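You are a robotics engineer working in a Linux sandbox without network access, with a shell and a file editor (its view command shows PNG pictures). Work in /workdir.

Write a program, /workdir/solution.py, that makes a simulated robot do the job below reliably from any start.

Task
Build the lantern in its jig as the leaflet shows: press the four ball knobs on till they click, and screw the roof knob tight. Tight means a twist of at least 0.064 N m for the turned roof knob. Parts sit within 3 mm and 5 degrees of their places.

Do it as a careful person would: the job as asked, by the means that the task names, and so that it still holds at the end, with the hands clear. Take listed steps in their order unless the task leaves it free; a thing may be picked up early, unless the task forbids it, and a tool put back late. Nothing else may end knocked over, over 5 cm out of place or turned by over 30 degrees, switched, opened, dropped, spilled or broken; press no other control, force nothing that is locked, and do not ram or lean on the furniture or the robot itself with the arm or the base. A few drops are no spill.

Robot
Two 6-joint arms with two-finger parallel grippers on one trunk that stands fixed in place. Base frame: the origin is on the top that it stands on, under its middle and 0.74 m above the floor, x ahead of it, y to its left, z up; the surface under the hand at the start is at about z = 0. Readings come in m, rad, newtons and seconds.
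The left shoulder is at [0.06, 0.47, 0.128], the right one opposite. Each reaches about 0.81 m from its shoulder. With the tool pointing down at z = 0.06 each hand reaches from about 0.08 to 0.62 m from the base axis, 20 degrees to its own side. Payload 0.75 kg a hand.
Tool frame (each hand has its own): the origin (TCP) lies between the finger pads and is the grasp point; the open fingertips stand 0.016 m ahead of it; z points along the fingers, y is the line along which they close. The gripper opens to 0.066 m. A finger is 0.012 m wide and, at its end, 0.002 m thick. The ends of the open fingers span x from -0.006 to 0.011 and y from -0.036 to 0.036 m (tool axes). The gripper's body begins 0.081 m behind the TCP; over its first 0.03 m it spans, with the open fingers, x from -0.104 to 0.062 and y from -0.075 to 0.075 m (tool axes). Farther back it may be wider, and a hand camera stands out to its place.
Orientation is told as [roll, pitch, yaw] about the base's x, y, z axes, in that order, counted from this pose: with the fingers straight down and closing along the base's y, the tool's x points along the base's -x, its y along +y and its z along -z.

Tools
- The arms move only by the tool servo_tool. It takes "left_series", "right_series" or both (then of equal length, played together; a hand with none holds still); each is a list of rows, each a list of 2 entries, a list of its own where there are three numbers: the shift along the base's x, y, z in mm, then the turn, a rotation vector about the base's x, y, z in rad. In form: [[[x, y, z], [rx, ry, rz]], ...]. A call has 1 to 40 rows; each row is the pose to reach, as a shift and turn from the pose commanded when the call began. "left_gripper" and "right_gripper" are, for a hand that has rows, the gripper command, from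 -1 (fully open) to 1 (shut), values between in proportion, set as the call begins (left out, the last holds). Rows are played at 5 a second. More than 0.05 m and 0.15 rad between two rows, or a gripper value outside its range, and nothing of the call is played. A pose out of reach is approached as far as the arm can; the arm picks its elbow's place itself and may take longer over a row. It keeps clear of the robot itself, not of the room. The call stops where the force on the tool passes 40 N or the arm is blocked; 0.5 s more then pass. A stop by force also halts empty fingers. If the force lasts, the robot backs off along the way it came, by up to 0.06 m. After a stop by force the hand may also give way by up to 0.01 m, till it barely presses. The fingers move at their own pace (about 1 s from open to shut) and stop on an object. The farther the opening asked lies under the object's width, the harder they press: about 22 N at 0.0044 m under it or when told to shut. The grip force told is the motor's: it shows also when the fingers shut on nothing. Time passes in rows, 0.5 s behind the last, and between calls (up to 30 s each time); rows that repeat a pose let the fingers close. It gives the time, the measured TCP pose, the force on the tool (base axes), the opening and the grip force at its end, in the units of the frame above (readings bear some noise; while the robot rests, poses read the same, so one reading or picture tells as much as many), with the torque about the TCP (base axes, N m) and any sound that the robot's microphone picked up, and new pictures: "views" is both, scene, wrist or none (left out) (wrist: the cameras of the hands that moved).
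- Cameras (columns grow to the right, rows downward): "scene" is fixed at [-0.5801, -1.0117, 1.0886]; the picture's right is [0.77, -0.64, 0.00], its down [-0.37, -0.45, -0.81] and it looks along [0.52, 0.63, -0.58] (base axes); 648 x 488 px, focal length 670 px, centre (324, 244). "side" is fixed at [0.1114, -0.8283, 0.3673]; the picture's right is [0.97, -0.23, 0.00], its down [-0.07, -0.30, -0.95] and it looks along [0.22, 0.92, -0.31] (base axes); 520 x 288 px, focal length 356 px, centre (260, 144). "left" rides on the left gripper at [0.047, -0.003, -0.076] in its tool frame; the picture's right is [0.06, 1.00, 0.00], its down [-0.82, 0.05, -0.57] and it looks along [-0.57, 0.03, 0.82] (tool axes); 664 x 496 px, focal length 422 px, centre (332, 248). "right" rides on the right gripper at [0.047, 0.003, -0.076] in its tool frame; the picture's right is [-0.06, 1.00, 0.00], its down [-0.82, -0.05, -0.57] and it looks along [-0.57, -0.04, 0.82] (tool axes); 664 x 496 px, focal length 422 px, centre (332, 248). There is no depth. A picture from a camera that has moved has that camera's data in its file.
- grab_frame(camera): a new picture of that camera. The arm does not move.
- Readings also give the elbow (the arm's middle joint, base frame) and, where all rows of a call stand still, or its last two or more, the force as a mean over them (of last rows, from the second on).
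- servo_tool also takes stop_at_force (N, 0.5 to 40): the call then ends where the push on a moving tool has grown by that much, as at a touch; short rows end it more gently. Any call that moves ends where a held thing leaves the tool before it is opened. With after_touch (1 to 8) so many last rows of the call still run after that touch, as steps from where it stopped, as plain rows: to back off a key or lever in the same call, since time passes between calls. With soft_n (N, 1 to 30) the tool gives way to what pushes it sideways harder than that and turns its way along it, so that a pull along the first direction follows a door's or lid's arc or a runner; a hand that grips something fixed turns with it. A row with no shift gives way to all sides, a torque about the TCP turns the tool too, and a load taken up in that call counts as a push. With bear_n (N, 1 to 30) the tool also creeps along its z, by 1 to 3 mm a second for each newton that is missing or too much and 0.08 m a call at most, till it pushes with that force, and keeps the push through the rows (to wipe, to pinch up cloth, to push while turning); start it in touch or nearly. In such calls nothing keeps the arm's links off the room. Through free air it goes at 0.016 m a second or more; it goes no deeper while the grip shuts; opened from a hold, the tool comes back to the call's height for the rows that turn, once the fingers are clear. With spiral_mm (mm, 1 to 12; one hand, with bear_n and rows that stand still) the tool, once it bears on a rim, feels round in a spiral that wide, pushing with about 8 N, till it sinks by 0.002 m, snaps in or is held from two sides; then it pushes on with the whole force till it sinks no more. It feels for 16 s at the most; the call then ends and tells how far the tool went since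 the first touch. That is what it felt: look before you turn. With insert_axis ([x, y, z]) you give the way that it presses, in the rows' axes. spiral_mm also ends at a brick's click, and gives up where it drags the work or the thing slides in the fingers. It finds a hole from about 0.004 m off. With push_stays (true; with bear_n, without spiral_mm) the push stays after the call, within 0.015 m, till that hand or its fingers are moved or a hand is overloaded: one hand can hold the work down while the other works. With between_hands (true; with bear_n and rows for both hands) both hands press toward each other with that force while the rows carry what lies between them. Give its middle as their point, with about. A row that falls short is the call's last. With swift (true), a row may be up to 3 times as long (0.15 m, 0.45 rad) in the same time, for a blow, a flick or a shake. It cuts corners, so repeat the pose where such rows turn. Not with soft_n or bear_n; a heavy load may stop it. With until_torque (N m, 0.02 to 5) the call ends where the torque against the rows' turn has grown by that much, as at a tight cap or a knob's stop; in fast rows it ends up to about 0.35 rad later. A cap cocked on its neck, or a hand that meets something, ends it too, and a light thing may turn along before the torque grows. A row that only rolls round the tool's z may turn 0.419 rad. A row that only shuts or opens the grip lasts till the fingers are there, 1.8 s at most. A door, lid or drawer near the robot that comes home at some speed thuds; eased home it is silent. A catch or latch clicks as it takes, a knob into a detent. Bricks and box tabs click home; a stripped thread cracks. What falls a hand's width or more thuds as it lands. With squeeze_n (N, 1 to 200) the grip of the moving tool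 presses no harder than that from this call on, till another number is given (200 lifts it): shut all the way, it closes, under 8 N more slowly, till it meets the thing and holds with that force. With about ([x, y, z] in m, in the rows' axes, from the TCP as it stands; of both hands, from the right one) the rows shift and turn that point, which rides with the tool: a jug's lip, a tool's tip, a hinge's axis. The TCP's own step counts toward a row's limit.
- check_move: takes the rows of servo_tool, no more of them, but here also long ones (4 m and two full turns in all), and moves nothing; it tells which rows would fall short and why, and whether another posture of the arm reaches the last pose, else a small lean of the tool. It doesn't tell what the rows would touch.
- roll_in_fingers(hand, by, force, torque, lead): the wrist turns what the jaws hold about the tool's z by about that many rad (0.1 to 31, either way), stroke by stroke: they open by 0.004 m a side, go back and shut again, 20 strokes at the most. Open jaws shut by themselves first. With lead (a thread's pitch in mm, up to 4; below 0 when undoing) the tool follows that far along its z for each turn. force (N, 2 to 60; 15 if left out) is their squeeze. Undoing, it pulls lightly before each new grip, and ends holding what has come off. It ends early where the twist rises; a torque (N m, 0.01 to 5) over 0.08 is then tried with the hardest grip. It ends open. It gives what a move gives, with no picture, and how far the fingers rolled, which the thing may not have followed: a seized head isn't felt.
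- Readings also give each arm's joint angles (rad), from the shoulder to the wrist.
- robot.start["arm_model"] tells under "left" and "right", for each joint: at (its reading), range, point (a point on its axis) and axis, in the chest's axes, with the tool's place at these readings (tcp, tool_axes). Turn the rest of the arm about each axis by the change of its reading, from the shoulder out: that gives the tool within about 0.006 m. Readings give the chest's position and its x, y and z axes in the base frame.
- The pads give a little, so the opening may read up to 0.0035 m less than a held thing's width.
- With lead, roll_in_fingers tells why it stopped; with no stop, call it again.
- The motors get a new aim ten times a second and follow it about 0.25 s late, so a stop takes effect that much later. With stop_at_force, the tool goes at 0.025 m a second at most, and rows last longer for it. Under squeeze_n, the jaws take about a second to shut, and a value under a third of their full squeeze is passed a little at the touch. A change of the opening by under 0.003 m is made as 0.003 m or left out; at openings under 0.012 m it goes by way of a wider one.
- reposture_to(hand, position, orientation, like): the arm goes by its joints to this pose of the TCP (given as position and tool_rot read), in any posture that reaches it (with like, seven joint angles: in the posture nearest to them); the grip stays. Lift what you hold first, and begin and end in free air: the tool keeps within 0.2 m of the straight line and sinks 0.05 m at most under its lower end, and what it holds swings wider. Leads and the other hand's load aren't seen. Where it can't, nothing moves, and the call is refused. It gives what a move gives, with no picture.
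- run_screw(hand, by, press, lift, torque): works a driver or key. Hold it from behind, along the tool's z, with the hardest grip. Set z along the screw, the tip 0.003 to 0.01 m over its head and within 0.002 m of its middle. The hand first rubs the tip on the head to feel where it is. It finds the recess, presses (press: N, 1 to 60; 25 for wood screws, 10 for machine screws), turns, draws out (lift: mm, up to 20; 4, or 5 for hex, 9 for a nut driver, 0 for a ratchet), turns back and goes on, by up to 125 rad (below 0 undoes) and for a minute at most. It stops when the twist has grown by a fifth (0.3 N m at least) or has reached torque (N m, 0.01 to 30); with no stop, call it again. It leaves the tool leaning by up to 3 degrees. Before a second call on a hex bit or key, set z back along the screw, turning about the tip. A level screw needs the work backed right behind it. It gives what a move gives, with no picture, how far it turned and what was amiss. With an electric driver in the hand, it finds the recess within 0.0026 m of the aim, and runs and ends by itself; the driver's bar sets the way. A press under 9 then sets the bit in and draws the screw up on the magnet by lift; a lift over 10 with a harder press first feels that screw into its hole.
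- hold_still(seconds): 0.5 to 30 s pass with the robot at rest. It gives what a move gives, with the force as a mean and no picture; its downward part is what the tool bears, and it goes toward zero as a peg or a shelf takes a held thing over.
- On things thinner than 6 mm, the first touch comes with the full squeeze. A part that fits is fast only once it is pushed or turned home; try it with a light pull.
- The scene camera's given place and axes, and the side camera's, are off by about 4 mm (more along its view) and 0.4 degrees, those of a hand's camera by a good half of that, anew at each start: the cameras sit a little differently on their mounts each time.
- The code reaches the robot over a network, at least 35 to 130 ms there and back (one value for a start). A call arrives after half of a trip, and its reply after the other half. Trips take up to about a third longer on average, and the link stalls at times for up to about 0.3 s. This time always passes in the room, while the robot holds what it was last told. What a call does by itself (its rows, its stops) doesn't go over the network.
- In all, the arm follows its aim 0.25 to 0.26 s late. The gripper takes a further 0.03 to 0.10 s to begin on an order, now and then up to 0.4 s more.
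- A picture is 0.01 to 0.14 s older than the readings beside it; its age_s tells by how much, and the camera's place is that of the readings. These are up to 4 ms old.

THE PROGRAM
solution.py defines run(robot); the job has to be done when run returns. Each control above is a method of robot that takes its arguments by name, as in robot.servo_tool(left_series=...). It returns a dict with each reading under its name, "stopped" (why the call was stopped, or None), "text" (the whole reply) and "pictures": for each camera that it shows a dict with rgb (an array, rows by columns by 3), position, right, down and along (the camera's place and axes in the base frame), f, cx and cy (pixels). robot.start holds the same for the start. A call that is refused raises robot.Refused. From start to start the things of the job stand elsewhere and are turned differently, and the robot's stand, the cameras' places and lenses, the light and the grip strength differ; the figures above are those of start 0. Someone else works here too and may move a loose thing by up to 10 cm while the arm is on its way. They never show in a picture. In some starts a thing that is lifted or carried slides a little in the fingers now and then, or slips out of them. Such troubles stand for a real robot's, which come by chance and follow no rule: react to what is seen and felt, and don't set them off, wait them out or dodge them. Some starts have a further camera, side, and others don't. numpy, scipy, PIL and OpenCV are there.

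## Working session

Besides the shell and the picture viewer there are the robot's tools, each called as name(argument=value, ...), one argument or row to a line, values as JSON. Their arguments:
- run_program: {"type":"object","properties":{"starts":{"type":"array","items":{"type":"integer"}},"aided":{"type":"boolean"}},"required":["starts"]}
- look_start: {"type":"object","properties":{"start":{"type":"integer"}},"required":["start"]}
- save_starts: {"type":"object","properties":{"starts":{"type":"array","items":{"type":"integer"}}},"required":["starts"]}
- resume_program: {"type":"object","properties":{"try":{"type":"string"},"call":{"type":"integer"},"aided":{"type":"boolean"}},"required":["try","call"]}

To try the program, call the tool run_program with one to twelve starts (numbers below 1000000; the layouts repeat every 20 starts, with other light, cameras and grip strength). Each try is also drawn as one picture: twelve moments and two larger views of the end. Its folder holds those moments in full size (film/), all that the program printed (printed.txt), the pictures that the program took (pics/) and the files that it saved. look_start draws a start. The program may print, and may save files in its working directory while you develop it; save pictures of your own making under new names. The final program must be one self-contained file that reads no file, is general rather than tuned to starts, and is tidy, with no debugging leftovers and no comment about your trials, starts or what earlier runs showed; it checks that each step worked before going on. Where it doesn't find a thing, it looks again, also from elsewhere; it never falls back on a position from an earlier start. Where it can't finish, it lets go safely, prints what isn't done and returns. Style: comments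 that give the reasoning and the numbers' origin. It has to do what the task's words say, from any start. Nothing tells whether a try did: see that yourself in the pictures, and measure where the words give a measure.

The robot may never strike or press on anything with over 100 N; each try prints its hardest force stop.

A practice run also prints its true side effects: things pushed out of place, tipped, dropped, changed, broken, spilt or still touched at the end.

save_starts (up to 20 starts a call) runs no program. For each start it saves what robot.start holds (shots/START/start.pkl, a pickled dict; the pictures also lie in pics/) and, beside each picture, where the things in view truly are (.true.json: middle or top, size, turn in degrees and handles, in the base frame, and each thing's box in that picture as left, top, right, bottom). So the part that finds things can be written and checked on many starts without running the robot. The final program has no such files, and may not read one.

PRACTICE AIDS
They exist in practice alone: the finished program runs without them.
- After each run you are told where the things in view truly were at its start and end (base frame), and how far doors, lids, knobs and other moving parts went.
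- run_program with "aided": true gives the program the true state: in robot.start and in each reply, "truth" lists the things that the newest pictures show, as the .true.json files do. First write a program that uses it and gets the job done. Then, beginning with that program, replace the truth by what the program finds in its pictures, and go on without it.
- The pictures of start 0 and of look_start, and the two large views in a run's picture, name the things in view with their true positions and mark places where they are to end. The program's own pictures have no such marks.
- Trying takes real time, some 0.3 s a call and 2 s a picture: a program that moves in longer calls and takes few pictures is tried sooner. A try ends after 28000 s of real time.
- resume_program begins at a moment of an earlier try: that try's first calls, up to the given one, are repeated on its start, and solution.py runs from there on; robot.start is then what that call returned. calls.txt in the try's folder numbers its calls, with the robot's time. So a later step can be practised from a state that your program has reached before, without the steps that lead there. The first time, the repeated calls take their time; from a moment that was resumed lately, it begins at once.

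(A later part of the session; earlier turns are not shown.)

```bash
cd /workdir && sed -n 1130,1600p solution.py
```

```text
    def loosen_together(self, bodies, shift, angle):
        """They may have slid (mm) and turned (degrees) on the bench as one."""
        common = np.c_[np.eye(6, 2) * shift * MM, np.r_[np.cross(self.jig.T[:3, 3], EZ), EZ] * angle * DEG]
        shares = np.zeros((len(self.belief.x), 3))
        for body in bodies:
            shares[body.slot] = np.linalg.solve(body.motion()[:, body.slot], common)
        self.belief.P += shares @ shares.T

    def shake(self):
        """After a touch, the base may have moved within its play in the jig, and each part in its joint."""
        built = [part for part in self.parts if part.built and not part.arm]
        self.loosen_together(built, 0.4, 0.3)
        for part in built[1:]:
            part.loosen(spread((0.25, 0.25, 0.1), (0.25, 0.25, 0.5)))

    def other(self, arm):
        return self.arms[arm is self.arms[0]]

    def occluders(self, without=None):
        """A function that tells which points are hidden from an eye, as things stand now."""
        spheres = {arm: arm.spheres(arm.q) for arm in self.arms if arm is not without}
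        solids = self.bodies + [finger for arm in spheres for finger in arm.fingers]
        bounds = np.array([np.r_[body.middle, body.shape.radius + 0.02] for body in solids])

        def crossed(eye, points, balls):
            rays, centres = points - eye, balls[:, :3] - eye
            along, length = rays @ centres.T, dot(rays, rays)[:, None]
            reach = np.clip(along / length, 0, 1)
            return dot(centres, centres) - 2 * reach * along + reach**2 * length < balls[:, 3]**2

        def hidden(eye, points, own_arm=None, subject=None, through=()):
            out = np.zeros(len(points), bool)
            for arm, balls in spheres.items():
                out |= crossed(eye, points, balls[len(HAND_SPHERES) * (arm is own_arm):]).any(1)
            for body, near in zip(solids, crossed(eye, points, bounds).T):
                near = near & ~out
                if near.any() and body not in through and not (body is subject and body.name == "finger"):
                    back = inverse(body.T)
                    out[near] = body.shape.hides(apply(back, eye), apply(back, points[near]))
            return out
        return hidden

    def orient(self, pictures):
        """Starts a fit in which each camera is placed by the landmarks that it sees."""
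        for arm in self.arms:
            arm.forget_slack()
        fit = Fit(self.belief, self.occluders())
        fit.views = [View(picture, self.cameras[name]) for name, picture in pictures.items()]
        landmarks = self.landmarks
        for view in fit.views:
            view.marks = fit.add([(view, body) for body in landmarks], 0.5)
        return fit


# ---------------------------------------------------------------- finding things

def station_guess(world, view):
    """Where the dark brown tops of jig, racks and frame best match the picture, seen from above."""
    step = 4 * MM
    cells = grid(np.arange(-0.3, 1.0, step), np.arange(-0.8, 0.8, step), 22 * MM)
    pixels = view.project(cells)
    pale, bright = view.tones_at(pixels)
    evidence = np.float32(view.inside(pixels) * (pale < 0.2) * np.clip((0.6 - bright) / 0.2, -1, 1))
    span = np.arange(-100, 101) * step
    best = -np.inf, None
    for yaw in np.arange(-44, 45, 2) * DEG:
        spots = grid(span, span, 0)
        tops = np.zeros(spots.shape[:2], np.float32)
        for body in world.jig, world.frame, *world.racks:
            local = apply(inverse(body.T) @ world.jig.T @ spin(2, -yaw), spots)
            for centre, half in body.shape.boxes:
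                tops[(abs(local - centre) < half)[..., :2].all(-1)] = 1
        score = cv2.matchTemplate(evidence, tops - cv2.GaussianBlur(tops, (0, 0), 8), cv2.TM_CCORR)
        if score.max() > best[0]:
            i, j = np.unravel_index(score.argmax(), score.shape)
            best = score.max(), pose(cells[i + 100, j + 100] * (1, 1, 0)) @ spin(2, yaw)
    return best[1]


def place_station(world, T):
    """Moves the station there, with an error that all its pieces share."""
    move = T @ inverse(world.jig.T)
    for body in world.landmarks + [world.leaflet]:
        body.pivot = move @ body.pivot
    world.loosen_together(world.landmarks, 14, 1.5)


def leaflet_guess(world, views):
    """Where, behind the station, the pictures are white within the leaflet's rim and not beyond it."""
    rim = world.leaflet.shape.edges[::3]
    inward = 12 * MM * unit(rim[:, 2])
    places = grid(np.arange(0.12, 0.36, 0.008), np.arange(-0.25, 0.25, 0.008), 0).reshape(-1, 1, 3)
    scores = np.zeros(len(places))
    for view in views:
        for side in 1, 3, -1, -3:
            pixels = view.project(apply(world.jig.T, places + rim[:, 0] + side * inward))
            pale, bright = view.tones_at(pixels)
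            scores += np.sign(side) * np.sum(view.inside(pixels) * ((pale > 0.15) * np.minimum(bright, 1) - 0.4), 1)
    return world.jig.T @ pose(places[scores.argmax(), 0])


# The loose parts are all paler than the bench. For each: the height of the pale patch's middle (m),
# its area (square m), and the turns worth trying.
PATCHES = {"ball knob": (0.012, 3.2e-4, [0]), "roof knob": (0.027, 5.5e-4, [0]),
           "candle": (0.062, 18e-4, [0]), "roof": (0.030, 50e-4, [0, 30, 60])}
STANDING = spread((2.5, 2.5, 0), (0, 0, 2))


def likeness(outline):
    """From 0 to 1: the edges are where the model has them, and it is pale, not dark or red, within."""
    if outline.body.name in ("frame", "panel", "post"):
        return agreement([outline])
    middle = outline.view.project(outline.body.middle)
    spokes = outline.pixels - middle
    pale, bright = outline.view.tones_at(middle + np.multiply.outer((0.2, 0.5, 0.8), spokes))
    foreign = np.mean((bright < 0.2) | (pale < -0.3))
    score = agreement([outline]) * min(1, np.mean(pale > 0.1) / 0.5) * max(0, 1 - 4 * foreign)
    if outline.body.name == "ball knob":
        # Any round white bulge has a ball's outline; only a ball has bare bench all round it.
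        around, _ = outline.view.tones_at(middle + np.multiply.outer((1.25, 1.5), spokes))
        score *= np.mean((abs(around) < 0.2).all(0)) * min(1, np.percentile(bright, 90) / 0.85)
    return score


def try_part(view, hidden, part, T, sigma):
    """Fits a copy of the part near T, leaving the belief alone. Gives its pose, its likeness, and
    how much of it the picture shows."""
    scratch = Belief()
    fixed = copy.copy(view)
    fixed.camera = Body(scratch, "camera", None, view.T, spread(0, 0))
    body = Body(scratch, part.name, part.shape, T, sigma)
    body.lay(T, sigma)

    def by_itself(eye, points, *_):
        return part.shape.hides(apply(inverse(body.T), eye), apply(inverse(body.T), points))

    def by_anything(eye, points, *_):
        return by_itself(eye, points) | hidden(eye, points, view.camera.arm, part, through=[part])

    outlines = Fit(scratch, by_anything).add([(fixed, body)], 0.3)
    if not outlines:
        return T, 0.0, 0.0
    points = apply(body.T, part.shape.edges_from(apply(inverse(body.T), view.T[:3, 3]))[:, 0])
    return body.T, likeness(outlines[0]), len(outlines[0]) / np.sum(~by_itself(view.T[:3, 3], points))


def blank(mask, view, bodies):
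    """The mask without the pixels that these bodies cover."""
    mask = mask.astype(np.uint8)
    for body in bodies:
        corners = apply(body.T, body.shape.corners)
        corners = corners[(corners - view.T[:3, 3]) @ view.T[:3, 2] > 0.01]
        if len(corners) > 2:
            cv2.fillConvexPoly(mask, cv2.convexHull(view.project(corners).round().astype(np.int32)), 0)
    return mask


def pale_patches(view, known):
    """Middle and area (pixels) of each pale patch that is not on one of the known bodies."""
    pale, bright = view.tones
    mask = blank((pale > 0.2) & (bright > 0.33), view, known)
    mask = cv2.morphologyEx(mask, cv2.MORPH_OPEN, np.ones((4, 4)))
    mask = cv2.morphologyEx(mask, cv2.MORPH_CLOSE, np.ones((3, 3)))
    _, _, stats, middles = cv2.connectedComponentsWithStats(mask)
    return zip(middles[1:] - 1, stats[1:, cv2.CC_STAT_AREA])


def sightings(world, view, hidden, kinds):
    """Likeness and pose of whatever looks like one of these parts standing on the bench."""
    known = [part for part in world.parts if part.found and not part.shape.dark] + [world.leaflet]
    for middle, area in pale_patches(view, known):
        for part in kinds:
            height, usual, yaws = PATCHES[part.name]
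            spot = view.on_level(middle, height)
            depth = (spot - view.T[:3, 3]) @ view.T[:3, 2]
            size = area * (depth / view.f)**2 * depth / norm(spot - view.T[:3, 3])
            if depth < 0.7 and 0.35 < size / usual < 2.4 and not hidden(view.T[:3, 3], spot[None], view.camera.arm)[0]:
                sigma = spread(np.array([1, 1, 0]) * 0.2 * np.sqrt(usual) / MM, (0, 0, 4 * (len(yaws) - 1)))
                for yaw in yaws:
                    T, score, shown = try_part(view, hidden, part, pose(spot * (1, 1, 0)) @ spin(2, yaw * DEG), sigma)
                    if shown > 0.65:
                        yield score, part.name, T


def take_stock(world, view, hidden):
    """Drops the loose parts that are no longer where they were, and adopts missing ones that show."""
    for part in world.parts:
        if part.loose and view.inside(view.project(part.middle)) and norm(part.middle - view.T[:3, 3]) < 0.5:
            _, score, shown = try_part(view, hidden, part, part.T, STANDING)
            if shown > 0.8 and score < 0.3:
                part.found = False
    kinds = {part.name: part for part in world.parts if not part.found and part.name in PATCHES}
    for score, name, T in sorted(sightings(world, view, hidden, kinds.values()), key=lambda s: -s[0]):
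        part = next((p for p in world.parts if p.name == name and not p.found), None)
        if part and score > 0.58 and Space(world).gap(moved(T, part.shape.filling)) > -5 * MM:
            part.lay(T, STANDING)
            part.found = True
            world.clutter.clear([part])


# How a part may come to rest after a fall: its tilt, and the turn after which it looks the same (degrees).
RESTING = {"candle": [(0, 1), (90, 180)], "post": [(0, 90), (90, 360)], "frame": [(0, 90)],
           "panel": [(0, 180), (16, 360), (32, 360), (90, 180)], "ball knob": [(0, 1)],
           "roof": [(0, 90)], "roof knob": [(0, 1), (95, 360)]}
FALLEN = spread(4, 6)


def stray_edges(world, view, hidden):
    """For twelve directions: how far each pixel is from such an edge, of those that nothing known explains."""
    slopes = [cv2.Sobel(np.sqrt(view.smooth), cv2.CV_32F, *order) * 100 for order in ((1, 0), (0, 1))]
    edges = cv2.Canny(*np.int16(slopes), 60, 150, L2gradient=True)
    for outline in Fit(world.belief, hidden).trace([(view, body) for body in world.bodies]):
        along = outline.normals[:, None, ::-1] * [(7, -7), (-7, 7)]
        cv2.polylines(edges, np.int32((outline.pixels[:, None] + along).round()), False, 0, 3)
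    normals = np.angle(((slopes[0] + 1j * slopes[1])**2).sum(-1)) / 2
    return np.array([cv2.distanceTransform(np.uint8((edges == 0) | (abs(wrap(normals - way, np.pi)) > 18 * DEG)),
                                           cv2.DIST_L2, 3) for way in np.arange(12) * np.pi / 12])


def resting_places(world, view, hidden, part, near):
    """The poses within 0.3 m of a point that put the part on its own colour and on most stray edges."""
    shape, eye = part.shape, view.T[:3, 3]
    blur = 2.5 + 25 * shape.radius      # pixels; what the steps in turn and height may be off by
    pale, bright = view.tones
    tall = [p for p in world.parts if p.found and p not in (world.base, world.frame)] + [world.leaflet]
    colour = bright < 0.6 if part.name in ("frame", "panel") else (pale > 0.12) & (bright > 0.25)
    colour = np.pad(blank(colour, view, tall + world.others + view.camera.arm.fingers), 1)
    nearness = np.pad(np.exp(-(stray_edges(world, view, hidden) / blur)**2), ((0, 0), (1, 1), (1, 1)))
    size = np.array(view.rgb.shape[1::-1])
    pixels = grid(np.arange(0, size[0], blur), np.arange(0, size[1], blur), 0).reshape(-1, 3)[:, :2]

    def at(points):
        columns, rows = np.moveaxis(np.clip(view.project(points) + 1.5, 0, size + 1).astype(int), -1, 0)
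        return rows, columns

    # It lies on the bench, on the station, whose tops are all 12 to 26 mm high, or on the lantern.
    levels, rated = [2, 22] + [BASE_TOP + POST_LENGTH + FRAME_THICKNESS] * world.posts[0].done, []
    for level, (tilt, period) in itertools.product(levels, RESTING[part.name]):
        lying = spin(0, tilt * DEG) @ pose(-shape.centre)
        everywhere = view.on_level(pixels, level * MM - apply(lying, shape.corners)[:, 2].min())
        everywhere = everywhere[(norm((everywhere - near)[:, :2]) < 0.3) & (norm(everywhere - eye) < 0.6)]
        for T in spin(2, np.arange(0, period, 7.5) * DEG) @ lying:
            spots, misses = everywhere, np.zeros(len(everywhere))
            inner = apply(T, shape.filling[::1 + len(shape.filling) // 12, :3])
            for point in inner:
                misses += (1 - colour[at(spots + point)]) / len(inner)
                spots, misses = spots[misses < 0.45], misses[misses < 0.45]
            if len(spots):
                middle = np.median(spots, 0)
                seen_from = apply(inverse(T), eye - middle)
                edges = shape.edges_from(seen_from)
                edges = edges[~shape.hides(seen_from, edges[:, 0])]
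                edges = edges[::1 + len(edges) // 60]
                points, along = apply(T, edges[:, 0]), edges[:, 1] @ T[:3, :3].T
                across, down = (view.project(middle + points + MM * along) - view.project(middle + points)).T
                ways = np.round(np.arctan2(across, -down) * 12 / np.pi).astype(int) % 12
                scores = nearness[(ways, *at(spots[:, None] + points))].mean(1)
                rated.append((scores.max(), shifted(T, spots[scores.argmax()])))
    best = []
    for _, T in sorted(rated, key=lambda pair: -pair[0]):
        if len(best) < 12 and sum((abs(difference(T, other)) < spread(30, 12)).all() for other in best) < 2:
            best.append(T)
    return best


def fallen_poses(world, view, hidden, part, near):
    """Those resting places that hold up when fitted, and lie in nothing else; best first."""
    fits = [try_part(view, hidden, part, T, FALLEN) for T in resting_places(world, view, hidden, part, near)]
    rated = sorted([(score * min(1, shown / 0.7), T) for T, score, shown in fits], key=lambda pair: -pair[0])
    return [T for score, T in rated
            if score > 0.68 and Space(world).gap(moved(T, part.shape.filling * (1, 1, 1, 0.5))) > -6 * MM]


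def dark_spot(view, middle, radius, least):
    """The pixel within this radius of a point that is darker than all round it by that share, or None."""
    bright, size = view.tones[1], int(radius * view.f / norm(middle - view.T[:3, 3]))
    disc = cv2.circle(np.zeros(bright.shape, np.uint8), view.project(middle).round().astype(int).tolist(), size, 1, -1)
    brush = cv2.getStructuringElement(cv2.MORPH_ELLIPSE, (size // 2 * 2 + 3,) * 2)
    depth = 1 - bright / np.maximum(cv2.morphologyEx(bright * disc, cv2.MORPH_CLOSE, brush), bright)
    if depth.max() < least:
        return None
    return np.mean(np.nonzero(depth > depth.max() / 2), 1)[::-1]


# ---------------------------------------------------------------- planning

FAR = 40 * MM           # gaps wider than this are all alike
MARGIN = 16 * MM        # kept in fast moves, in which the hand strays by up to about 10 mm


def rows_needed(arm, a, b):
    """Rows from posture a to b: a row may take 50 mm and 0.15 rad, and these keep a reserve."""
    tools = arm.tool(np.linspace(a, b, 9))
    steps = np.array([difference(*pair) for pair in zip(tools[1:], tools)])
    return 8 * max(norm(steps[:, :3]).max() / (44 * MM), norm(steps[:, 3:]).max() / 0.135, abs(b - a).max() / 1.6)


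class Space:
    """What one arm has to keep clear of, as things stand now. Its fingers may open to `width` on the way."""

    def __init__(self, world, arm=None, width=0.0, ignore=()):
        self.things = [(body.middle, inverse(body.T), body.shape) for body in world.bodies
                       if not body.arm and body not in ignore]
        if arm:
            other = world.other(arm)
            self.arm, self.carried, self.clutter = arm, arm.carried(), world.clutter
            if width and abs(width - arm.width) > 4 * MM:
                self.carried = np.r_[self.carried, both_fingers(width)]
            self.other = np.vstack([np.r_[other.spheres(q), moved(other.tool(q), other.carried()[1::3])]
                                    for q in [other.q, *other.claim]])

    def gap(self, spheres, bench=True):
        """The narrowest gap of each set of spheres."""
        points, radii = spheres[..., :3].reshape(-1, 3), spheres[..., 3].ravel()
        distance = np.minimum(points[:, 2] if bench else np.inf, radii + FAR)
        for middle, back, shape in self.things:
            near = np.flatnonzero(norm(points - middle) < shape.radius + distance)
            if len(near):
                beyond = abs(apply(back, points[near])[:, None] - shape.boxes[:, 0]) - shape.boxes[:, 1]
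                signed = norm(np.maximum(beyond, 0)) + np.minimum(beyond.max(-1), 0)
                distance[near] = np.minimum(distance[near], signed.min(1))
        return (distance - radii).reshape(spheres.shape[:-1]).min(-1)

    def other_gap(self, spheres):
        """The same for the other arm, which gets a wider berth."""
        points, centres = spheres[..., :3], self.other[:, :3]
        squares = dot(points, points)[..., None] - 2 * points @ centres.T + dot(centres, centres)
        return ((np.sqrt(abs(squares)) - self.other[:, 3]).min(-1) - spheres[..., 3]).min(-1) - 15 * MM

    def spheres(self, q):
        return np.concatenate([self.arm.spheres(q), moved(self.arm.tool(q), self.carried)], -2)

    def clearances(self, q):
        """For each posture: from known things, from the other arm and from clutter."""
        spheres = self.spheres(q)
        return np.stack([self.gap(spheres), self.other_gap(spheres), self.clutter.gap(spheres)], -1)

    def route(self, goal, random, tries=300):
        """Postures that lead to the goal by straight lines in joint space, or None."""
        arm = self.arm
        ends = np.array([arm.q, goal])
        end_gaps = self.clearances(ends) - 1.5 * MM

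        def free(a, b):
            # An end that is close to something may be left or neared at a slant.
            path = np.linspace(a, b, 3 + int(norm(b - a) / 0.035))
            need = np.minimum((end_gaps + 0.06 * norm(path[:, None] - ends)[..., None]).min(1), MARGIN)
            return (arm.chain.outreach(path).min() > 0.08
                    and all((self.clearances(path[k::3]) > need[k::3]).all() for k in range(3)))

        def raised(q, height):
            straight = arm.joints(shifted(arm.tool(q), height * EZ))
            if arm.chain.allows(straight) and norm(straight - q) < 1:
                return straight
            return np.clip(q + height / 0.5 * np.array([0, -1, 0, 0, 0, 0]), arm.chain.low, arm.chain.high)

        def shortened(path):
            out, i = [], 0
            while i < len(path) - 1:
                i = next(j for j in range(len(path) - 1, i, -1) if j == i + 1 or free(path[i], path[j]))
                out.append(path[i])
            return out

        if free(*ends):
            return [goal]
        # Grow a tree of paths from each end, first straight up and then at random, till they meet.
        trees = [[ends[0]]], [[ends[1]]]
        for attempt in range(tries):
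            side = attempt % 2
            if attempt < 8:
                path, q = trees[side][0], raised(ends[side], (0.04, 0.09, 0.15, 0.22)[attempt // 2])
            else:
                q = raised(ends[0] + random.random() * (ends[1] - ends[0]), 0.15) + 0.35 * random.standard_normal(6)
                q = np.clip(q, arm.chain.low, arm.chain.high)
                path = min(trees[side], key=lambda p: norm(p[-1] - q))
                q = path[-1] + (q - path[-1]) * min(1, 0.6 / norm(q - path[-1]))
            if free(path[-1], q):
                trees[side].append(path + [q])
                others = trees[1 - side]
                meet = others[-1] if attempt < 8 else min(others, key=lambda p: norm(p[-1] - q))
                if free(q, meet[-1]):
                    return shortened((path + [q] + meet[::-1])[::1 - 2 * side])
        return None


def vantages(world, arm, points, weights, distances, elevations, random, liking=None):
    """Postures from which the arm's camera sees most of the weighted points, best first. With
    several rows of weights, it has to see some of each."""
    count = 4000
    weights = np.atleast_2d(weights).T / np.sum(weights, -1)
    aims = points[random.choice(len(points), (count, 3), p=weights.mean(1))].mean(1)
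    elevation, azimuth = random.uniform(*elevations, count) * DEG, random.uniform(-np.pi, np.pi, count)
    cameras = spin(2, azimuth) @ spin(1, np.pi / 2 + elevation) @ spin(2, random.uniform(-np.pi, np.pi, count))
    cameras[:, :3, 3] = aims - cameras[:, :3, 2] * random.uniform(*distances, (count, 1))
    cameras = cameras @ spin(0, random.uniform(-0.3, 0.15, count))
    cameras[0] = arm.camera.T
    tools = cameras @ inverse(arm.camera.local)
    postures = arm.joints(tools)
    # The hand stays above the tallest loose part, in case that has been moved unseen.
    able = arm.chain.allows(postures) & (tools[:, 2, 3] > 0.1)
    cameras, postures = cameras[able], postures[able]

    # In the picture, and not behind the open fingers, which fill its lower corners.
    local = (points - cameras[:, None, :3, 3]) @ cameras[:, :3, :3]
    across, down = np.moveaxis(local[..., :2] / np.maximum(local[..., 2:], 1e-3), -1, 0)
    framed = (abs(across) < 0.72) & (abs(down) < 0.53) & ((down < -0.3) | (abs(across) < 0.28 + 0.36 * down))
    worth = framed * np.minimum(distances[0] / norm(local), 1)
    ease = 1 / (1 + 0.25 * abs(postures - arm.q).max(1)**0.5)
    if liking:
        ease *= liking(cameras[:, :3, 3])

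    def merit(shown):
        return np.prod(shown @ weights, -1)**(1 / weights.shape[1])

    space, hidden, rated = Space(world, arm), world.occluders(without=arm), []
    space.carried = both_fingers(OPEN)
    hopes = ease * merit(worth)
    for batch in np.array_split(np.argsort(-hopes), 1 + len(hopes) // 40):
        if not len(batch) or len(rated) > 5 and hopes[batch[0]] < 1.1 * max(rated)[0]:
            break
        for i in batch[space.clearances(postures[batch]).min(1) > MARGIN + 6 * MM]:
            if hopes[i] > 0:
                worth[i, framed[i]] *= ~hidden(cameras[i, :3, 3], points[framed[i]])
                rated.append((ease[i] * merit(worth[i]), i))
    return [postures[i] for value, i in sorted(rated, reverse=True)[:8] if value > 0]


PAD = np.array([2.5, 0, 12]) * MM       # middle of the patch by which a fingertip grips

# For each part: its width between the fingers (mm), how many turns about its axis leave it the
# same, and the places (mm) where the fingers may close on it along its y.
GRIPS = {
    "candle": (48, 20, [(0, 0, 42)]),
    "post": (22, 4, [(0, 0, z) for z in (94, 70, 45, 20)]),
    "panel": (4, 2, [(x, 0, z) for z in (104, 108, 112) for x in (0, -12, 12, -24, 24)]),
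    "frame": (35, 4, [(0, y, z) for z in (1.5, 6) for y in (-57.5, 57.5)]),
    "ball knob": (22, 20, [(0, 0, 8.5)]),
    "roof": (32, 4, [(0, 0, 50)]),
    "roof knob": (28, 20, [(0, 0, 7.5)]),
}
LIFT = 35               # mm; enough to clear the racks
LEANS = np.arange(-60, 61, 5) * DEG
ALL_LEANS = np.arange(-150, 151, 7.5) * DEG

Plan = collections.namedtuple("Plan", "cost arm grip pick place")


def strain(arm, q):
    """Small for postures far from the stops and from a straight elbow or wrist."""
    room = np.minimum(q - arm.chain.low, arm.chain.high - q)
    return np.where(arm.chain.allows(q), np.exp(-abs(room) / (12 * DEG)) @ [0.3, 0.3, 1, 0.3, 1, 0.3]
                    + 0.1 * q[..., 3]**2, np.inf)


def grip_at(spot, lean):
    return offset(*spot) @ spin(1, lean) @ pose(rotation=DOWN) @ pose(-PAD)


def plan_grip(world, part, seat, lift, depth, leans=LEANS):
    """The best way to take the part and set it on its seat with one grip, or None. The far side of
    the jig is only within reach if the hand leans, which it may do about the line of closing.
    `grip` is the tool's pose on the part, once that is turned by `pick` and the seat by `place`."""
    width, count, spots = GRIPS[part.name]
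    turns = spin(2, np.arange(count) * 2 * np.pi / count)
    choices = list(itertools.product(spots, leans))
    grips = np.array([grip_at(*choice) for choice in choices])
    dislike = np.array([1.2 * lean**2 + norm(np.subtract(spot, spots[0]) / (40, 1e3, 10)) for spot, lean in choices])
    space, plans = Space(world, ignore=[part]), []
    for arm in world.arms:
        ends = []
        for T, rise, spare in (part.T, lift, 20), (seat, depth, 8):
```

```bash
cd /workdir && sed -n 1600,2060p solution.py
```

```text
        for T, rise, spare in (part.T, lift, 20), (seat, depth, 8):
            tools = T @ turns @ grips[:, None]
            q = arm.joints(np.array([tools, offset(z=rise) @ tools, tools @ offset(z=-50)]))
            ends.append((strain(arm, q).max(0), q, both_fingers(min(OPEN, (width + spare) * MM))))
        # With the elbow bent by less than about 55 degrees, fine steps scatter too much for a joint.
        ends[1][0][:] += np.exp((40 * DEG - ends[1][1][1, ..., 2]) / (12 * DEG))
        both = np.isfinite(ends[0][0].min(1) + ends[1][0].min(1))
        for cost, q, fingers in ends:
            able = np.isfinite(cost) & both[:, None]
            if able.any():
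                tips, rest = moved(arm.tool(q[0, able]), fingers), arm.spheres(q[0, able])
                close, wide = space.gap(tips + (0, 0, 2 * MM, 0)) / MM, space.gap(rest) / MM
                cost[able] += np.where((close > 1.5) & (wide > 5), 0, np.inf)
                cost[able] += np.exp(-abs(close) / 3) + 2 * np.exp(-abs(wide) / 8)
                # The clutter's map errs on the large side, so it deters but does not forbid.
                for spheres, berth in (tips[:, ::2], 3 * MM), (rest, 10 * MM), (arm.spheres(q[2, able]), 10 * MM):
                    cost[able] += np.logaddexp(0, (berth - world.clutter.gap(spheres)) / (4 * MM))
        total = dislike + ends[0][0].min(1) + ends[1][0].min(1)
        best = total.argmin()
        if np.isfinite(total[best]):
            plans.append(Plan(total[best], arm, grips[best], *(turns[cost[best].argmin()] for cost, _, _ in ends)))
    return min(plans, key=lambda plan: plan.cost, default=None)


def plan_halt(world, part, seat, depth, random):
    """For a fallen part that no single grip takes to its seat: a pose on the bench that is one
    grip away from both, or None."""
    tilts = {"candle": [0], "post": [0, 90], "ball knob": [0, 90], "roof knob": [0, 95]}.get(part.name, [])
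    others = copy.copy(world)
    others.parts = [other for other in world.parts if other is not part]
    ghost, space, halts = Part(Belief(), part.name, part.shape, part.mass), Space(others), []
    for tilt in tilts * 120:
        T = spin(2, random.uniform(-np.pi, np.pi)) @ spin(0, tilt * DEG)
        spot = np.r_[random.uniform((0.12, -0.45), (0.58, 0.5)), -apply(T, part.shape.corners)[:, 2].min()]
        ghost.put(shifted(T, spot), spread(0, 0))
        ground = moved(ghost.T, part.shape.filling) * (1, 1, 0, 1) + (0, 0, 12 * MM, 0)
        if min(space.gap(ground, bench=False), world.clutter.gap(ground)) > 15 * MM:
            second = plan_grip(others, ghost, seat, LIFT, depth)
            first = second and plan_grip(world, part, ghost.T, LIFT, LIFT, ALL_LEANS)
            if first:
                halts.append((first.cost + 2 * second.cost, ghost.T))
        if len(halts) == 8:
            break
    return min(halts, key=lambda halt: halt[0])[1] if halts else None


def plan_stroke(world, axis):
    """The arm and grip that turn a knob at `axis` farthest, and by what angle to either side.
    The roof is often too high and far for a hand that points straight down, so the wrist cannot
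    simply roll: the hand leans, and circles round the knob."""
    space, strokes = Space(world, ignore=[world.knob]), []
    angles = np.arange(0, 136, 3) * DEG
    for arm, lean in itertools.product(world.arms, np.arange(-45, 46, 5) * DEG):
        x, y, _ = axis[:3, 3] - apply(arm.foot, arm.chain.shoulder)
        grip = spin(2, np.arctan2(y, x)) @ grip_at((0, 0, 8), lean)
        q = arm.joints(axis @ spin(2, np.array([angles, -angles])) @ grip)
        good = arm.chain.allows(q) & (q[..., 2] > 32 * DEG) & (space.gap(arm.spheres(q)) > MARGIN)
        good[:, 1:] &= abs(np.diff(q, axis=1)).max(-1) < 0.3
        reach = np.r_[0, angles][np.argmin(np.r_[good.all(0), False])]
        if reach > 25 * DEG:
            strokes.append((2 * reach - 1.5 * lean**2 + 0.5 * q[0, 0, 2], arm, grip, reach))
    return max(strokes, key=lambda stroke: stroke[0])[1:] if strokes else None


# ---------------------------------------------------------------- moving and looking

class Trouble(Exception):
    """A step did not work; the text says what was seen or felt."""


def eased(count):
    """Shares of the way for each row, with a gentle start and end."""
    speeds = np.minimum(np.minimum(np.arange(1, count + 1), np.arange(count, 0, -1)), 3)
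    return np.cumsum(speeds) / speeds.sum()


def opening(arm, width):
    return {arm.name + "_gripper": float(np.clip(1 - 2 * width / OPEN, -1, 1))}


class Rig:
    def __init__(self, robot):
        self.robot = robot
        self.world = World(robot.start)
        self.random = np.random.default_rng(1)
        self.sounds = ""

    def play(self, paths, **options):
        """Sends each arm's commanded poses as one call."""
        for arm, poses in paths.items():
            steps = [difference(T, arm.command) for T in poses]
            options[arm.name + "_series"] = [[(s[:3] / MM).tolist(), s[3:].tolist()] for s in steps]
        try:
            reply = self.robot.servo_tool(**options)
        except self.robot.Refused as refusal:
            raise Trouble(f"a move was refused: {refusal}") from refusal
        self.sounds += f" {reply.get('heard') or ''}"
        for arm in self.world.arms:
            arm.read(reply)
        for arm, poses in paths.items():
            arm.command = poses[-1]
            if reply["stopped"]:
                arm.lose_command()
        return reply

    def follow(self, arm, postures, torques=0.0, **options):
        """Through these true postures. Each joint is led by its friction while it moves, and that
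        lead is taken off in the last row, so that the arm does not creep on."""
        headings = np.clip(np.diff(np.r_[[arm.q], postures], axis=0) / 1.5e-3, -1, 1)
        headings[-1] = np.clip((postures[-1] - np.r_[[arm.q], postures][-4:][0]) / 1.5e-3, -1, 1)
        rests = np.array([arm.rest_for(q) for q in postures]) + torques / STIFFNESS
        led = rests + LEAD * headings
        poses = [arm.command]
        for T in arm.chain.tool(np.r_[led, led[-1:], rests[-1:]]):
            way = difference(T, poses[-1])
            count = 1 + int(max(norm(way[:3]) / 0.049, norm(way[3:]) / 0.145))
            poses += [nudged(poses[-1], way * (k + 1) / count) for k in range(count)]
        poses = np.array(poses[1:])
        for part in np.array_split(poses, 1 + (len(poses) - 1) // 40):
            reply = self.play({arm: part}, **options)
            if reply["stopped"]:
                raise Trouble(f"the {arm.name} arm stopped: {reply['stopped']}")
        return reply

    def travel(self, arm, goal, then=(), width=0.0):
        """Round all that is known, while the fingers go to that width. The other arm draws back if
        it is in the way, also of the postures that are to follow."""
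        postures = np.array([goal, *then])
        space = Space(self.world, arm, width)
        crowded = space.other_gap(space.spheres(postures)).min() < MARGIN
        route = None if crowded else space.route(goal, self.random, tries=12)
        if route is None:
            if not self.draw_back(self.world.other(arm)):
                self.draw_back(arm)
                self.draw_back(self.world.other(arm))
            route = Space(self.world, arm, width).route(goal, self.random)
        self.drive(arm, route, **(opening(arm, width) if width else {}))

    def draw_back(self, arm):
        """To a folded posture over the arm's own foot, pointing ahead."""
        goal = np.r_[np.array([0, -120, 105, 0, 90]) * DEG, np.clip(arm.q[5], -2, 2)]
        route = Space(self.world, arm).route(goal, self.random) if norm(goal - arm.q) > 0.1 else []
        self.drive(arm, route or [])
        return route is not None

    def drive(self, arm, route, **options):
        if route is None:
            raise Trouble(f"no free way for the {arm.name} arm")
        for q in route:
            count = int(np.ceil(rows_needed(arm, arm.q, q))) + 2
            self.follow(arm, arm.q + np.outer(eased(count), q - arm.q), **options)
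            arm.learn_lag(q - arm.q)

    def glide(self, arm, T, step=12 * MM, **options):
        """In a straight line to a true pose."""
        start = arm.T
        way = difference(T, start)
        count = 2 + int(max(norm(way[:3]) / step, norm(way[3:]) / 0.1))
        return self.follow(arm, arm.joints(np.array([nudged(start, way * share) for share in eased(count)])), **options)

    def settle(self, arm, T, point, tolerance, tries=10):
        """Brings a point of the tool frame, and the tool's turn, to within the tolerances of T.
        Every joint that is moved lands about 1 mrad off, so as few as possible are."""
        subsets = np.array(list(itertools.product((0, 1), repeat=6)))[1:]
        for attempt in range(tries + 1):
            here = arm.T @ pose(point)
            error = difference(T @ pose(point), here) / tolerance
            if abs(error).max() < 1 or attempt == tries:
                return abs(error).max() < 1
            J = arm.chain.jacobian(arm.q, here[:3, 3]) / tolerance[:, None] * subsets[:, None]
            steps = np.linalg.solve(J.swapaxes(1, 2) @ J + np.eye(6) / 0.1**2, (error @ J)[..., None])
            left = error - (J @ steps)[..., 0]
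            step = steps[np.argmin((left**4).sum(1) + 0.04 * subsets.sum(1)), :, 0]
            goal = arm.q + step
            self.follow(arm, np.linspace(arm.q, goal, 2 + int(abs(step).max() / 0.01))[1:])
            arm.trim = np.clip(arm.trim + 0.6 * (goal - arm.q), -1.2 * BAND, 1.2 * BAND)

    def look(self, *arms):
        reply = self.play({arm: [arm.command] for arm in arms}, views="wrist")
        fit = self.world.orient({arm.name: reply["pictures"][arm.name] for arm in arms})
        for view in fit.views:
            self.world.clutter.carve(view, fit.hidden)
        return fit

    def grip(self, arm, width, **options):
        """The fingers take up to a second, and may start half a second late."""
        rows = 4 + int(5 * abs(width - arm.width) / OPEN)
        return self.play({arm: [arm.command] * rows}, **opening(arm, width), **options)

    def view_from(self, arm, points, weights, distances, elevations, liking=None):
        """Takes the arm to where its camera sees these points well."""
        for q in vantages(self.world, arm, points, weights, distances, elevations, self.random, liking):
            if norm(q - arm.q) < 0.01 and arm.width > OPEN - 4 * MM:
                return True
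            route = Space(self.world, arm, OPEN).route(q, self.random, tries=40)
            if route:
                self.drive(arm, route[:-1])
                self.drive(arm, route[-1:], **opening(arm, OPEN))
                return True
        return False


# ---------------------------------------------------------------- the lantern

# seat(): the pose of the part that goes there, from its mates as they stand now. spots: where on
# the part it enters. depth: mm from first touch to seat; over: mm above first touch at which it
# is clear of everything. tolerance: for the aim.
Joint = collections.namedtuple("Joint", "name seat mates spots depth over tolerance")


def assembly(world):
    """The leaflet's steps 2 to 8, each as its parts and their joints. Step 1, the base, is in the jig."""
    base, frame, roof = world.base, world.frame, world.roof

    def aim(*degrees):
        return spread((0.45, 0.45, 1.7), degrees)       # the joints have about half a millimetre of play

    def socket(corner):
        return base.T @ offset(*corner * PITCH, BASE_TOP)

    def dowel(post):
        return apply(post.T, (POST_LENGTH + 15) * MM * EZ)

    def grooves(one, other):
        ends = []
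        for post, facing in (one, other), (other, one):
            mouths = apply(post.T @ spin(2, np.pi / 4), circle(8.5, POST_LENGTH, count=4) * MM)
            ends.append(mouths[norm(mouths - dowel(facing)).argmin()])
        along = ends[1] - ends[0]
        return pose(np.mean(ends, 0) - POST_LENGTH * MM * EZ) @ spin(2, np.arctan2(along[1], along[0]))

    def on_dowels():
        tops = apply(inverse(base.T), [dowel(post) for post in posts])
        twist = np.mean([a * y - b * x for (a, b), (x, y, _) in zip(CORNERS, tops)]) / (2 * PITCH * MM)
        return base.T @ offset(*tops.mean(0)[:2] / MM, BASE_TOP + POST_LENGTH) @ spin(2, twist)

    def on_dowel(post):
        return pose(dowel(post) - (15 - FRAME_THICKNESS) * MM * EZ)

    middle = np.zeros((1, 3))
    yield [world.candle], [Joint("well", lambda: base.T @ offset(z=19), [base], circle(24, 0, count=4) * MM,
                                 7, 25, aim(1, 1, 5))]
    yield world.posts, [Joint(f"socket {k}", functools.partial(socket, corner), [base], middle - 14 * MM * EZ,
                              14, 25, aim(0.8, 0.8, 0.8)) for k, corner in enumerate(CORNERS)]
    posts = sorted(world.posts, key=lambda post: post.joint)
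    sides = [[posts[k - 1], posts[k]] for k in range(4)]
    yield world.panels, [Joint(f"side {k}", functools.partial(grooves, *side), side, np.array([-EX, EX]) * 48 * MM,
                               POST_LENGTH, 33, aim(0.8, 0.8, 0.35)) for k, side in enumerate(sides)]
    yield [frame], [Joint("dowels", on_dowels, posts, rectangle(PITCH, PITCH, 0) * MM,
                          20, 20, aim(0.8, 0.8, 0.35))]
    yield world.balls, [Joint(f"dowel {k}", functools.partial(on_dowel, post), [post], middle,
                              10, 20, aim(1.5, 1.5, 5)) for k, post in enumerate(posts)]
    yield [roof], [Joint("opening", lambda: frame.T @ offset(z=2), [frame], rectangle(39, 39, 0) * MM,
                         8, 25, aim(1, 1, 0.5))]
    # The knob slips over the stud's tip by 2.3 mm; from there on it has to be turned.
    yield [world.knob], [Joint("stud", lambda: roof.T @ offset(z=STUD_TOP - 2.3), [roof], middle,
                               2.3, 20, aim(1, 1, 5))]


# ---------------------------------------------------------------- looking round

BENCH = grid(np.arange(0.02, 0.7, 0.025), np.arange(-0.6, 0.61, 0.025), 0).reshape(-1, 3)
# Ever wider doubts about a part in a rack or a joint.
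ASTRAY = [spread(0.1, 0.1), spread(2, 2), spread((3, 3, 8), 4)]


def surface_points(body):
    return apply(body.T, np.r_[body.shape.edges[::2, 0], body.shape.corners])


class Surveyor(Rig):
    def find_station(self):
        """The fixed camera gives the station's place roughly, and the hands' cameras confirm it."""
        state = self.world.start
        for _ in range(3):
            world, scene = self.world, state["pictures"]["scene"]
            place_station(world, station_guess(world, View(scene, world.cameras["scene"])))
            fit = world.orient({"scene": scene, **state["pictures"]})
            scores = sorted(agreement(view.marks) for view in fit.views)
            for view in fit.views:
                if view.camera.arm:
                    fit.add([(view, finger) for finger in view.camera.arm.fingers], 0.6)
            world.leaflet.pivot = leaflet_guess(world, fit.views)
            fit.add([(view, world.leaflet) for view in fit.views], 0.4)
            world.clutter.clear(world.landmarks)
            world.clutter.clear([world.leaflet])
            if scores[-2] > 0.55:
                return
            # The arms may hide too much of it.
            for arm in world.arms:
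                self.draw_back(arm)
            state = {**state, **self.play({arm: [arm.command] for arm in world.arms}, views="both")}
            self.world = World(state)
        raise Trouble("the jig and the racks are nowhere to be seen")

    def look_down(self, cells, weights, side=None):
        """One picture from above, by the arm that has most to look at. Lowers the weights of the cells it shows."""
        world = self.world
        shares = [weights * (0.01 + (norm(cells - arm.chain.shoulder) < 0.68)) for arm in world.arms]
        side = np.argmax([share.sum() for share in shares]) if side is None else side
        arm = world.arms[side]
        eye = arm.camera.T[:3, 3]

        def elsewhere(eyes):
            return np.minimum(norm(eyes - eye) / 0.12, 1)

        if not self.view_from(arm, cells, shares[side], (0.32, 0.46), (50, 90), elsewhere):
            self.draw_back(world.other(arm))
            self.view_from(arm, cells, shares[side], (0.32, 0.55), (40, 90), elsewhere)
        fit = self.look(arm)
        view = fit.views[0]
        fit.add([(view, finger) for finger in arm.fingers], 0.6)
        shown = view.inside(view.project(cells), 20) & ~fit.hidden(view.T[:3, 3], cells, arm)
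        weights *= 1 - 0.75 * shown * np.minimum(1, 0.42 / norm(cells - view.T[:3, 3]))**3
        return view, fit.hidden

    def survey(self, wanted, near=None, least=0):
        """Looks over the bench from ever new places until the wanted parts are found, and then at
        what seems to stand close to them."""
        world, clutter = self.world, self.world.clutter
        cells = BENCH + 12 * MM * EZ
        cells = cells[Space(world).gap(np.c_[cells, 0 * cells[:, 0]][:, None]) > 11 * MM]
        weights = 1 / (1 + (norm(cells - world.jig.middle) / 0.45)**6)
        if near is not None:
            weights = 0.02 * weights + np.exp(-(norm((cells - near)[:, :2]) / 0.12)**2)
        for count in range(24):
            if count >= least and all(part.found for part in wanted):
                break
            take_stock(world, *self.look_down(cells, weights, count % 2 if count < least else None))
        for _ in range(4):
            weights = np.zeros(clutter.levels.shape)
            for part in wanted:
                weights += part.loose * np.maximum(1 - norm(clutter.cells - part.T[:3, 3]) / 0.2, 0)
            weights *= (clutter.levels > 3) & (clutter.looks < 4)
            if weights.sum() < 5:
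                break
            take_stock(world, *self.look_down(clutter.cells[weights > 0] + 40 * MM * EZ, weights[weights > 0]))

    def find_parts(self):
        self.survey(self.world.parts, least=4)

    def watch(self, watcher, part, mates, spots, used):
        """Brings a hand's camera to where it sees the part and its mates, above all near these
        spots, from a side not yet used."""
        groups = [surface_points(part)] + ([np.vstack([surface_points(mate) for mate in mates])] if mates else [])
        points, middle = np.vstack(groups), spots.mean(0)
        weights = []
        for k, group in enumerate(groups):
            member = np.repeat(np.arange(len(groups)), [len(g) for g in groups]) == k
            near = member[:, None] * np.exp(-norm(points[:, None] - spots) / (15 * MM))
            weights.append((near / near.sum(0)).mean(1) + 0.5 * member / len(group))

        def liking(eyes):
            bearings = unit((eyes - middle)[:, :2])
            fresh = np.prod([1 - 0.8 * (bearings @ old)**2 for old in used[-2:]], axis=0)
            if part.shape.dark:
                # A panel has to show its face, and not against the dark room behind the robot.
                fresh = fresh * (0.05 + (bearings @ part.T[:2, 1])**2) * np.where(bearings[:, 0] > 0.3, 0.5, 1)
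            return fresh

        self.view_from(watcher, points, np.array(weights), (0.19, 0.32), (18, 50), liking)
        used.append(unit((watcher.camera.T[:3, 3] - middle)[:2]))

    def locate(self, part, arms, doubts, least=0.5):
        """Refines a part that stands in the room. Gives the fit, or None if these hands' cameras do not show it."""
        firm, part.firm = part.firm, False
        fit = self.look(*arms)
        part.firm = firm
        return fit if fit.seek(part, doubts, least) else None

    def nearest_arms(self, part):
        return sorted(self.world.arms, key=lambda arm: norm(arm.chain.shoulder - part.middle))

    def inspect(self, part, doubts):
        """The same, from up to three places chosen for it."""
        near, far = self.nearest_arms(part)
        used = []
        for arm in near, far, near:
            self.watch(arm, part, [], part.middle[None], used)
            if self.locate(part, [arm], doubts, 0.6):
                return True
        return False

    def search(self, part, fell_at=None):
        """For a part that is not where it was thought to be, or that has left the fingers."""
        near = part.middle if fell_at is None else fell_at
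        lodged = part.found and not part.loose
        if lodged and self.inspect(part, ASTRAY):
            return
        part.found, part.firm, part.joint = False, False, None
        if part.name in PATCHES and fell_at is None and not lodged:
            self.survey([part], near)
        if not part.found:
            self.hunt(part, near)

    def hunt(self, part, near):
        """For a part that has fallen near this point. A pose counts once a second view bears it out."""
        world, cells = self.world, BENCH + 35 * MM * EZ
        weights = 1 / (1 + (norm((cells - near)[:, :2]) / 0.1)**2)**3
        for _ in range(14):
            view, hidden = self.look_down(cells, weights)
            for T in fallen_poses(world, view, hidden, part, near)[:1]:
                part.lay(T, FALLEN)
                part.found = True
                Fit(world.belief, world.occluders()).add([(view, part)], 0.5)
                part.found = self.inspect(part, [spread(1.5, 1.5)])
                if part.found:
                    world.clutter.clear([part])
                    return self.find_top(part)
        raise Trouble(f"a {part.name} is nowhere to be seen")

    def face(self, part, point, direction):
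        """A picture that shows this point of the part from about that side, or None."""
        def facing(eyes):
            return np.maximum(unit(eyes - point) @ direction, 0)**4

        for arm in self.nearest_arms(part):
            self.view_from(arm, point[None], [1], (0.17, 0.26), (20, 50), facing)
            fit = self.locate(part, [arm], [spread(0.5, 0.5)]) if facing(arm.camera.T[:3, 3]) > 0.05 else None
            if fit and not fit.hidden(arm.camera.T[:3, 3], point[None], arm)[0]:
                return fit.views[0]
        return None

    def find_top(self, part):
        """The outlines of candle and ball do not tell which way up they lie; wick and hole do."""
        if part.name == "candle":
            for end in sorted((1, -1), key=lambda end: -end * part.T[2, 2]):
                ahead = part.shape.centre * (1 + 1.05 * end)
                view = self.face(part, apply(part.T, ahead), end * part.T[:3, 2])
                if view:
                    if (dark_spot(view, apply(part.T, ahead), 9 * MM, 0.09) is None) == (end == 1):
                        part.lay(part.T @ pose(2 * part.shape.centre) @ spin(0, np.pi), spread(1, 1))
                    break
        if part.name == "ball knob":
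            radius, height, _ = part.shape.spheres[0]
            hole, offside = -EZ, np.inf
            for direction in -EX, EY, EX, -EY:
                view = self.face(part, part.middle + radius * (direction + 0.7 * EZ), direction)
                middle = apply(part.T, height * EZ)
                pixel = dark_spot(view, middle, 0.88 * radius, 0.25) if view else None
                if pixel is not None:
                    # Where the pixel's ray meets the sphere on which the hole's mouth has to lie. A spot
                    # near the rim may be something in front of the ball, so the most central one counts.
                    ray, eye = unit(view.rays(pixel)), view.T[:3, 3] - middle
                    aside = (eye - (eye @ ray) * ray) / height
                    if norm(aside) < offside:
                        hole, offside = unit(aside - np.sqrt(max(1 - aside @ aside, 0)) * ray), norm(aside)
                if offside < 0.6:
                    break
            part.lay(pose(middle) @ spin(2, np.arctan2(-hole[0], hole[1])) @ spin(0, np.arccos(-hole[2]))
                     @ pose(-height * EZ), spread(1, 0))


# ---------------------------------------------------------------- handling parts

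# How a part may lie otherwise than expected between the fingers (tool axes, about the pads):
# as it was gripped, and after it has slid.
IN_HAND = spread((1.0, 0.4, 1.0), (1.0, 2.5, 1.2))
SLID = spread((7, 0.6, 7), (1.5, 6, 1.5))

BITE = 1.3                  # mm that a part has to be seen inside its joint to count as entered
```

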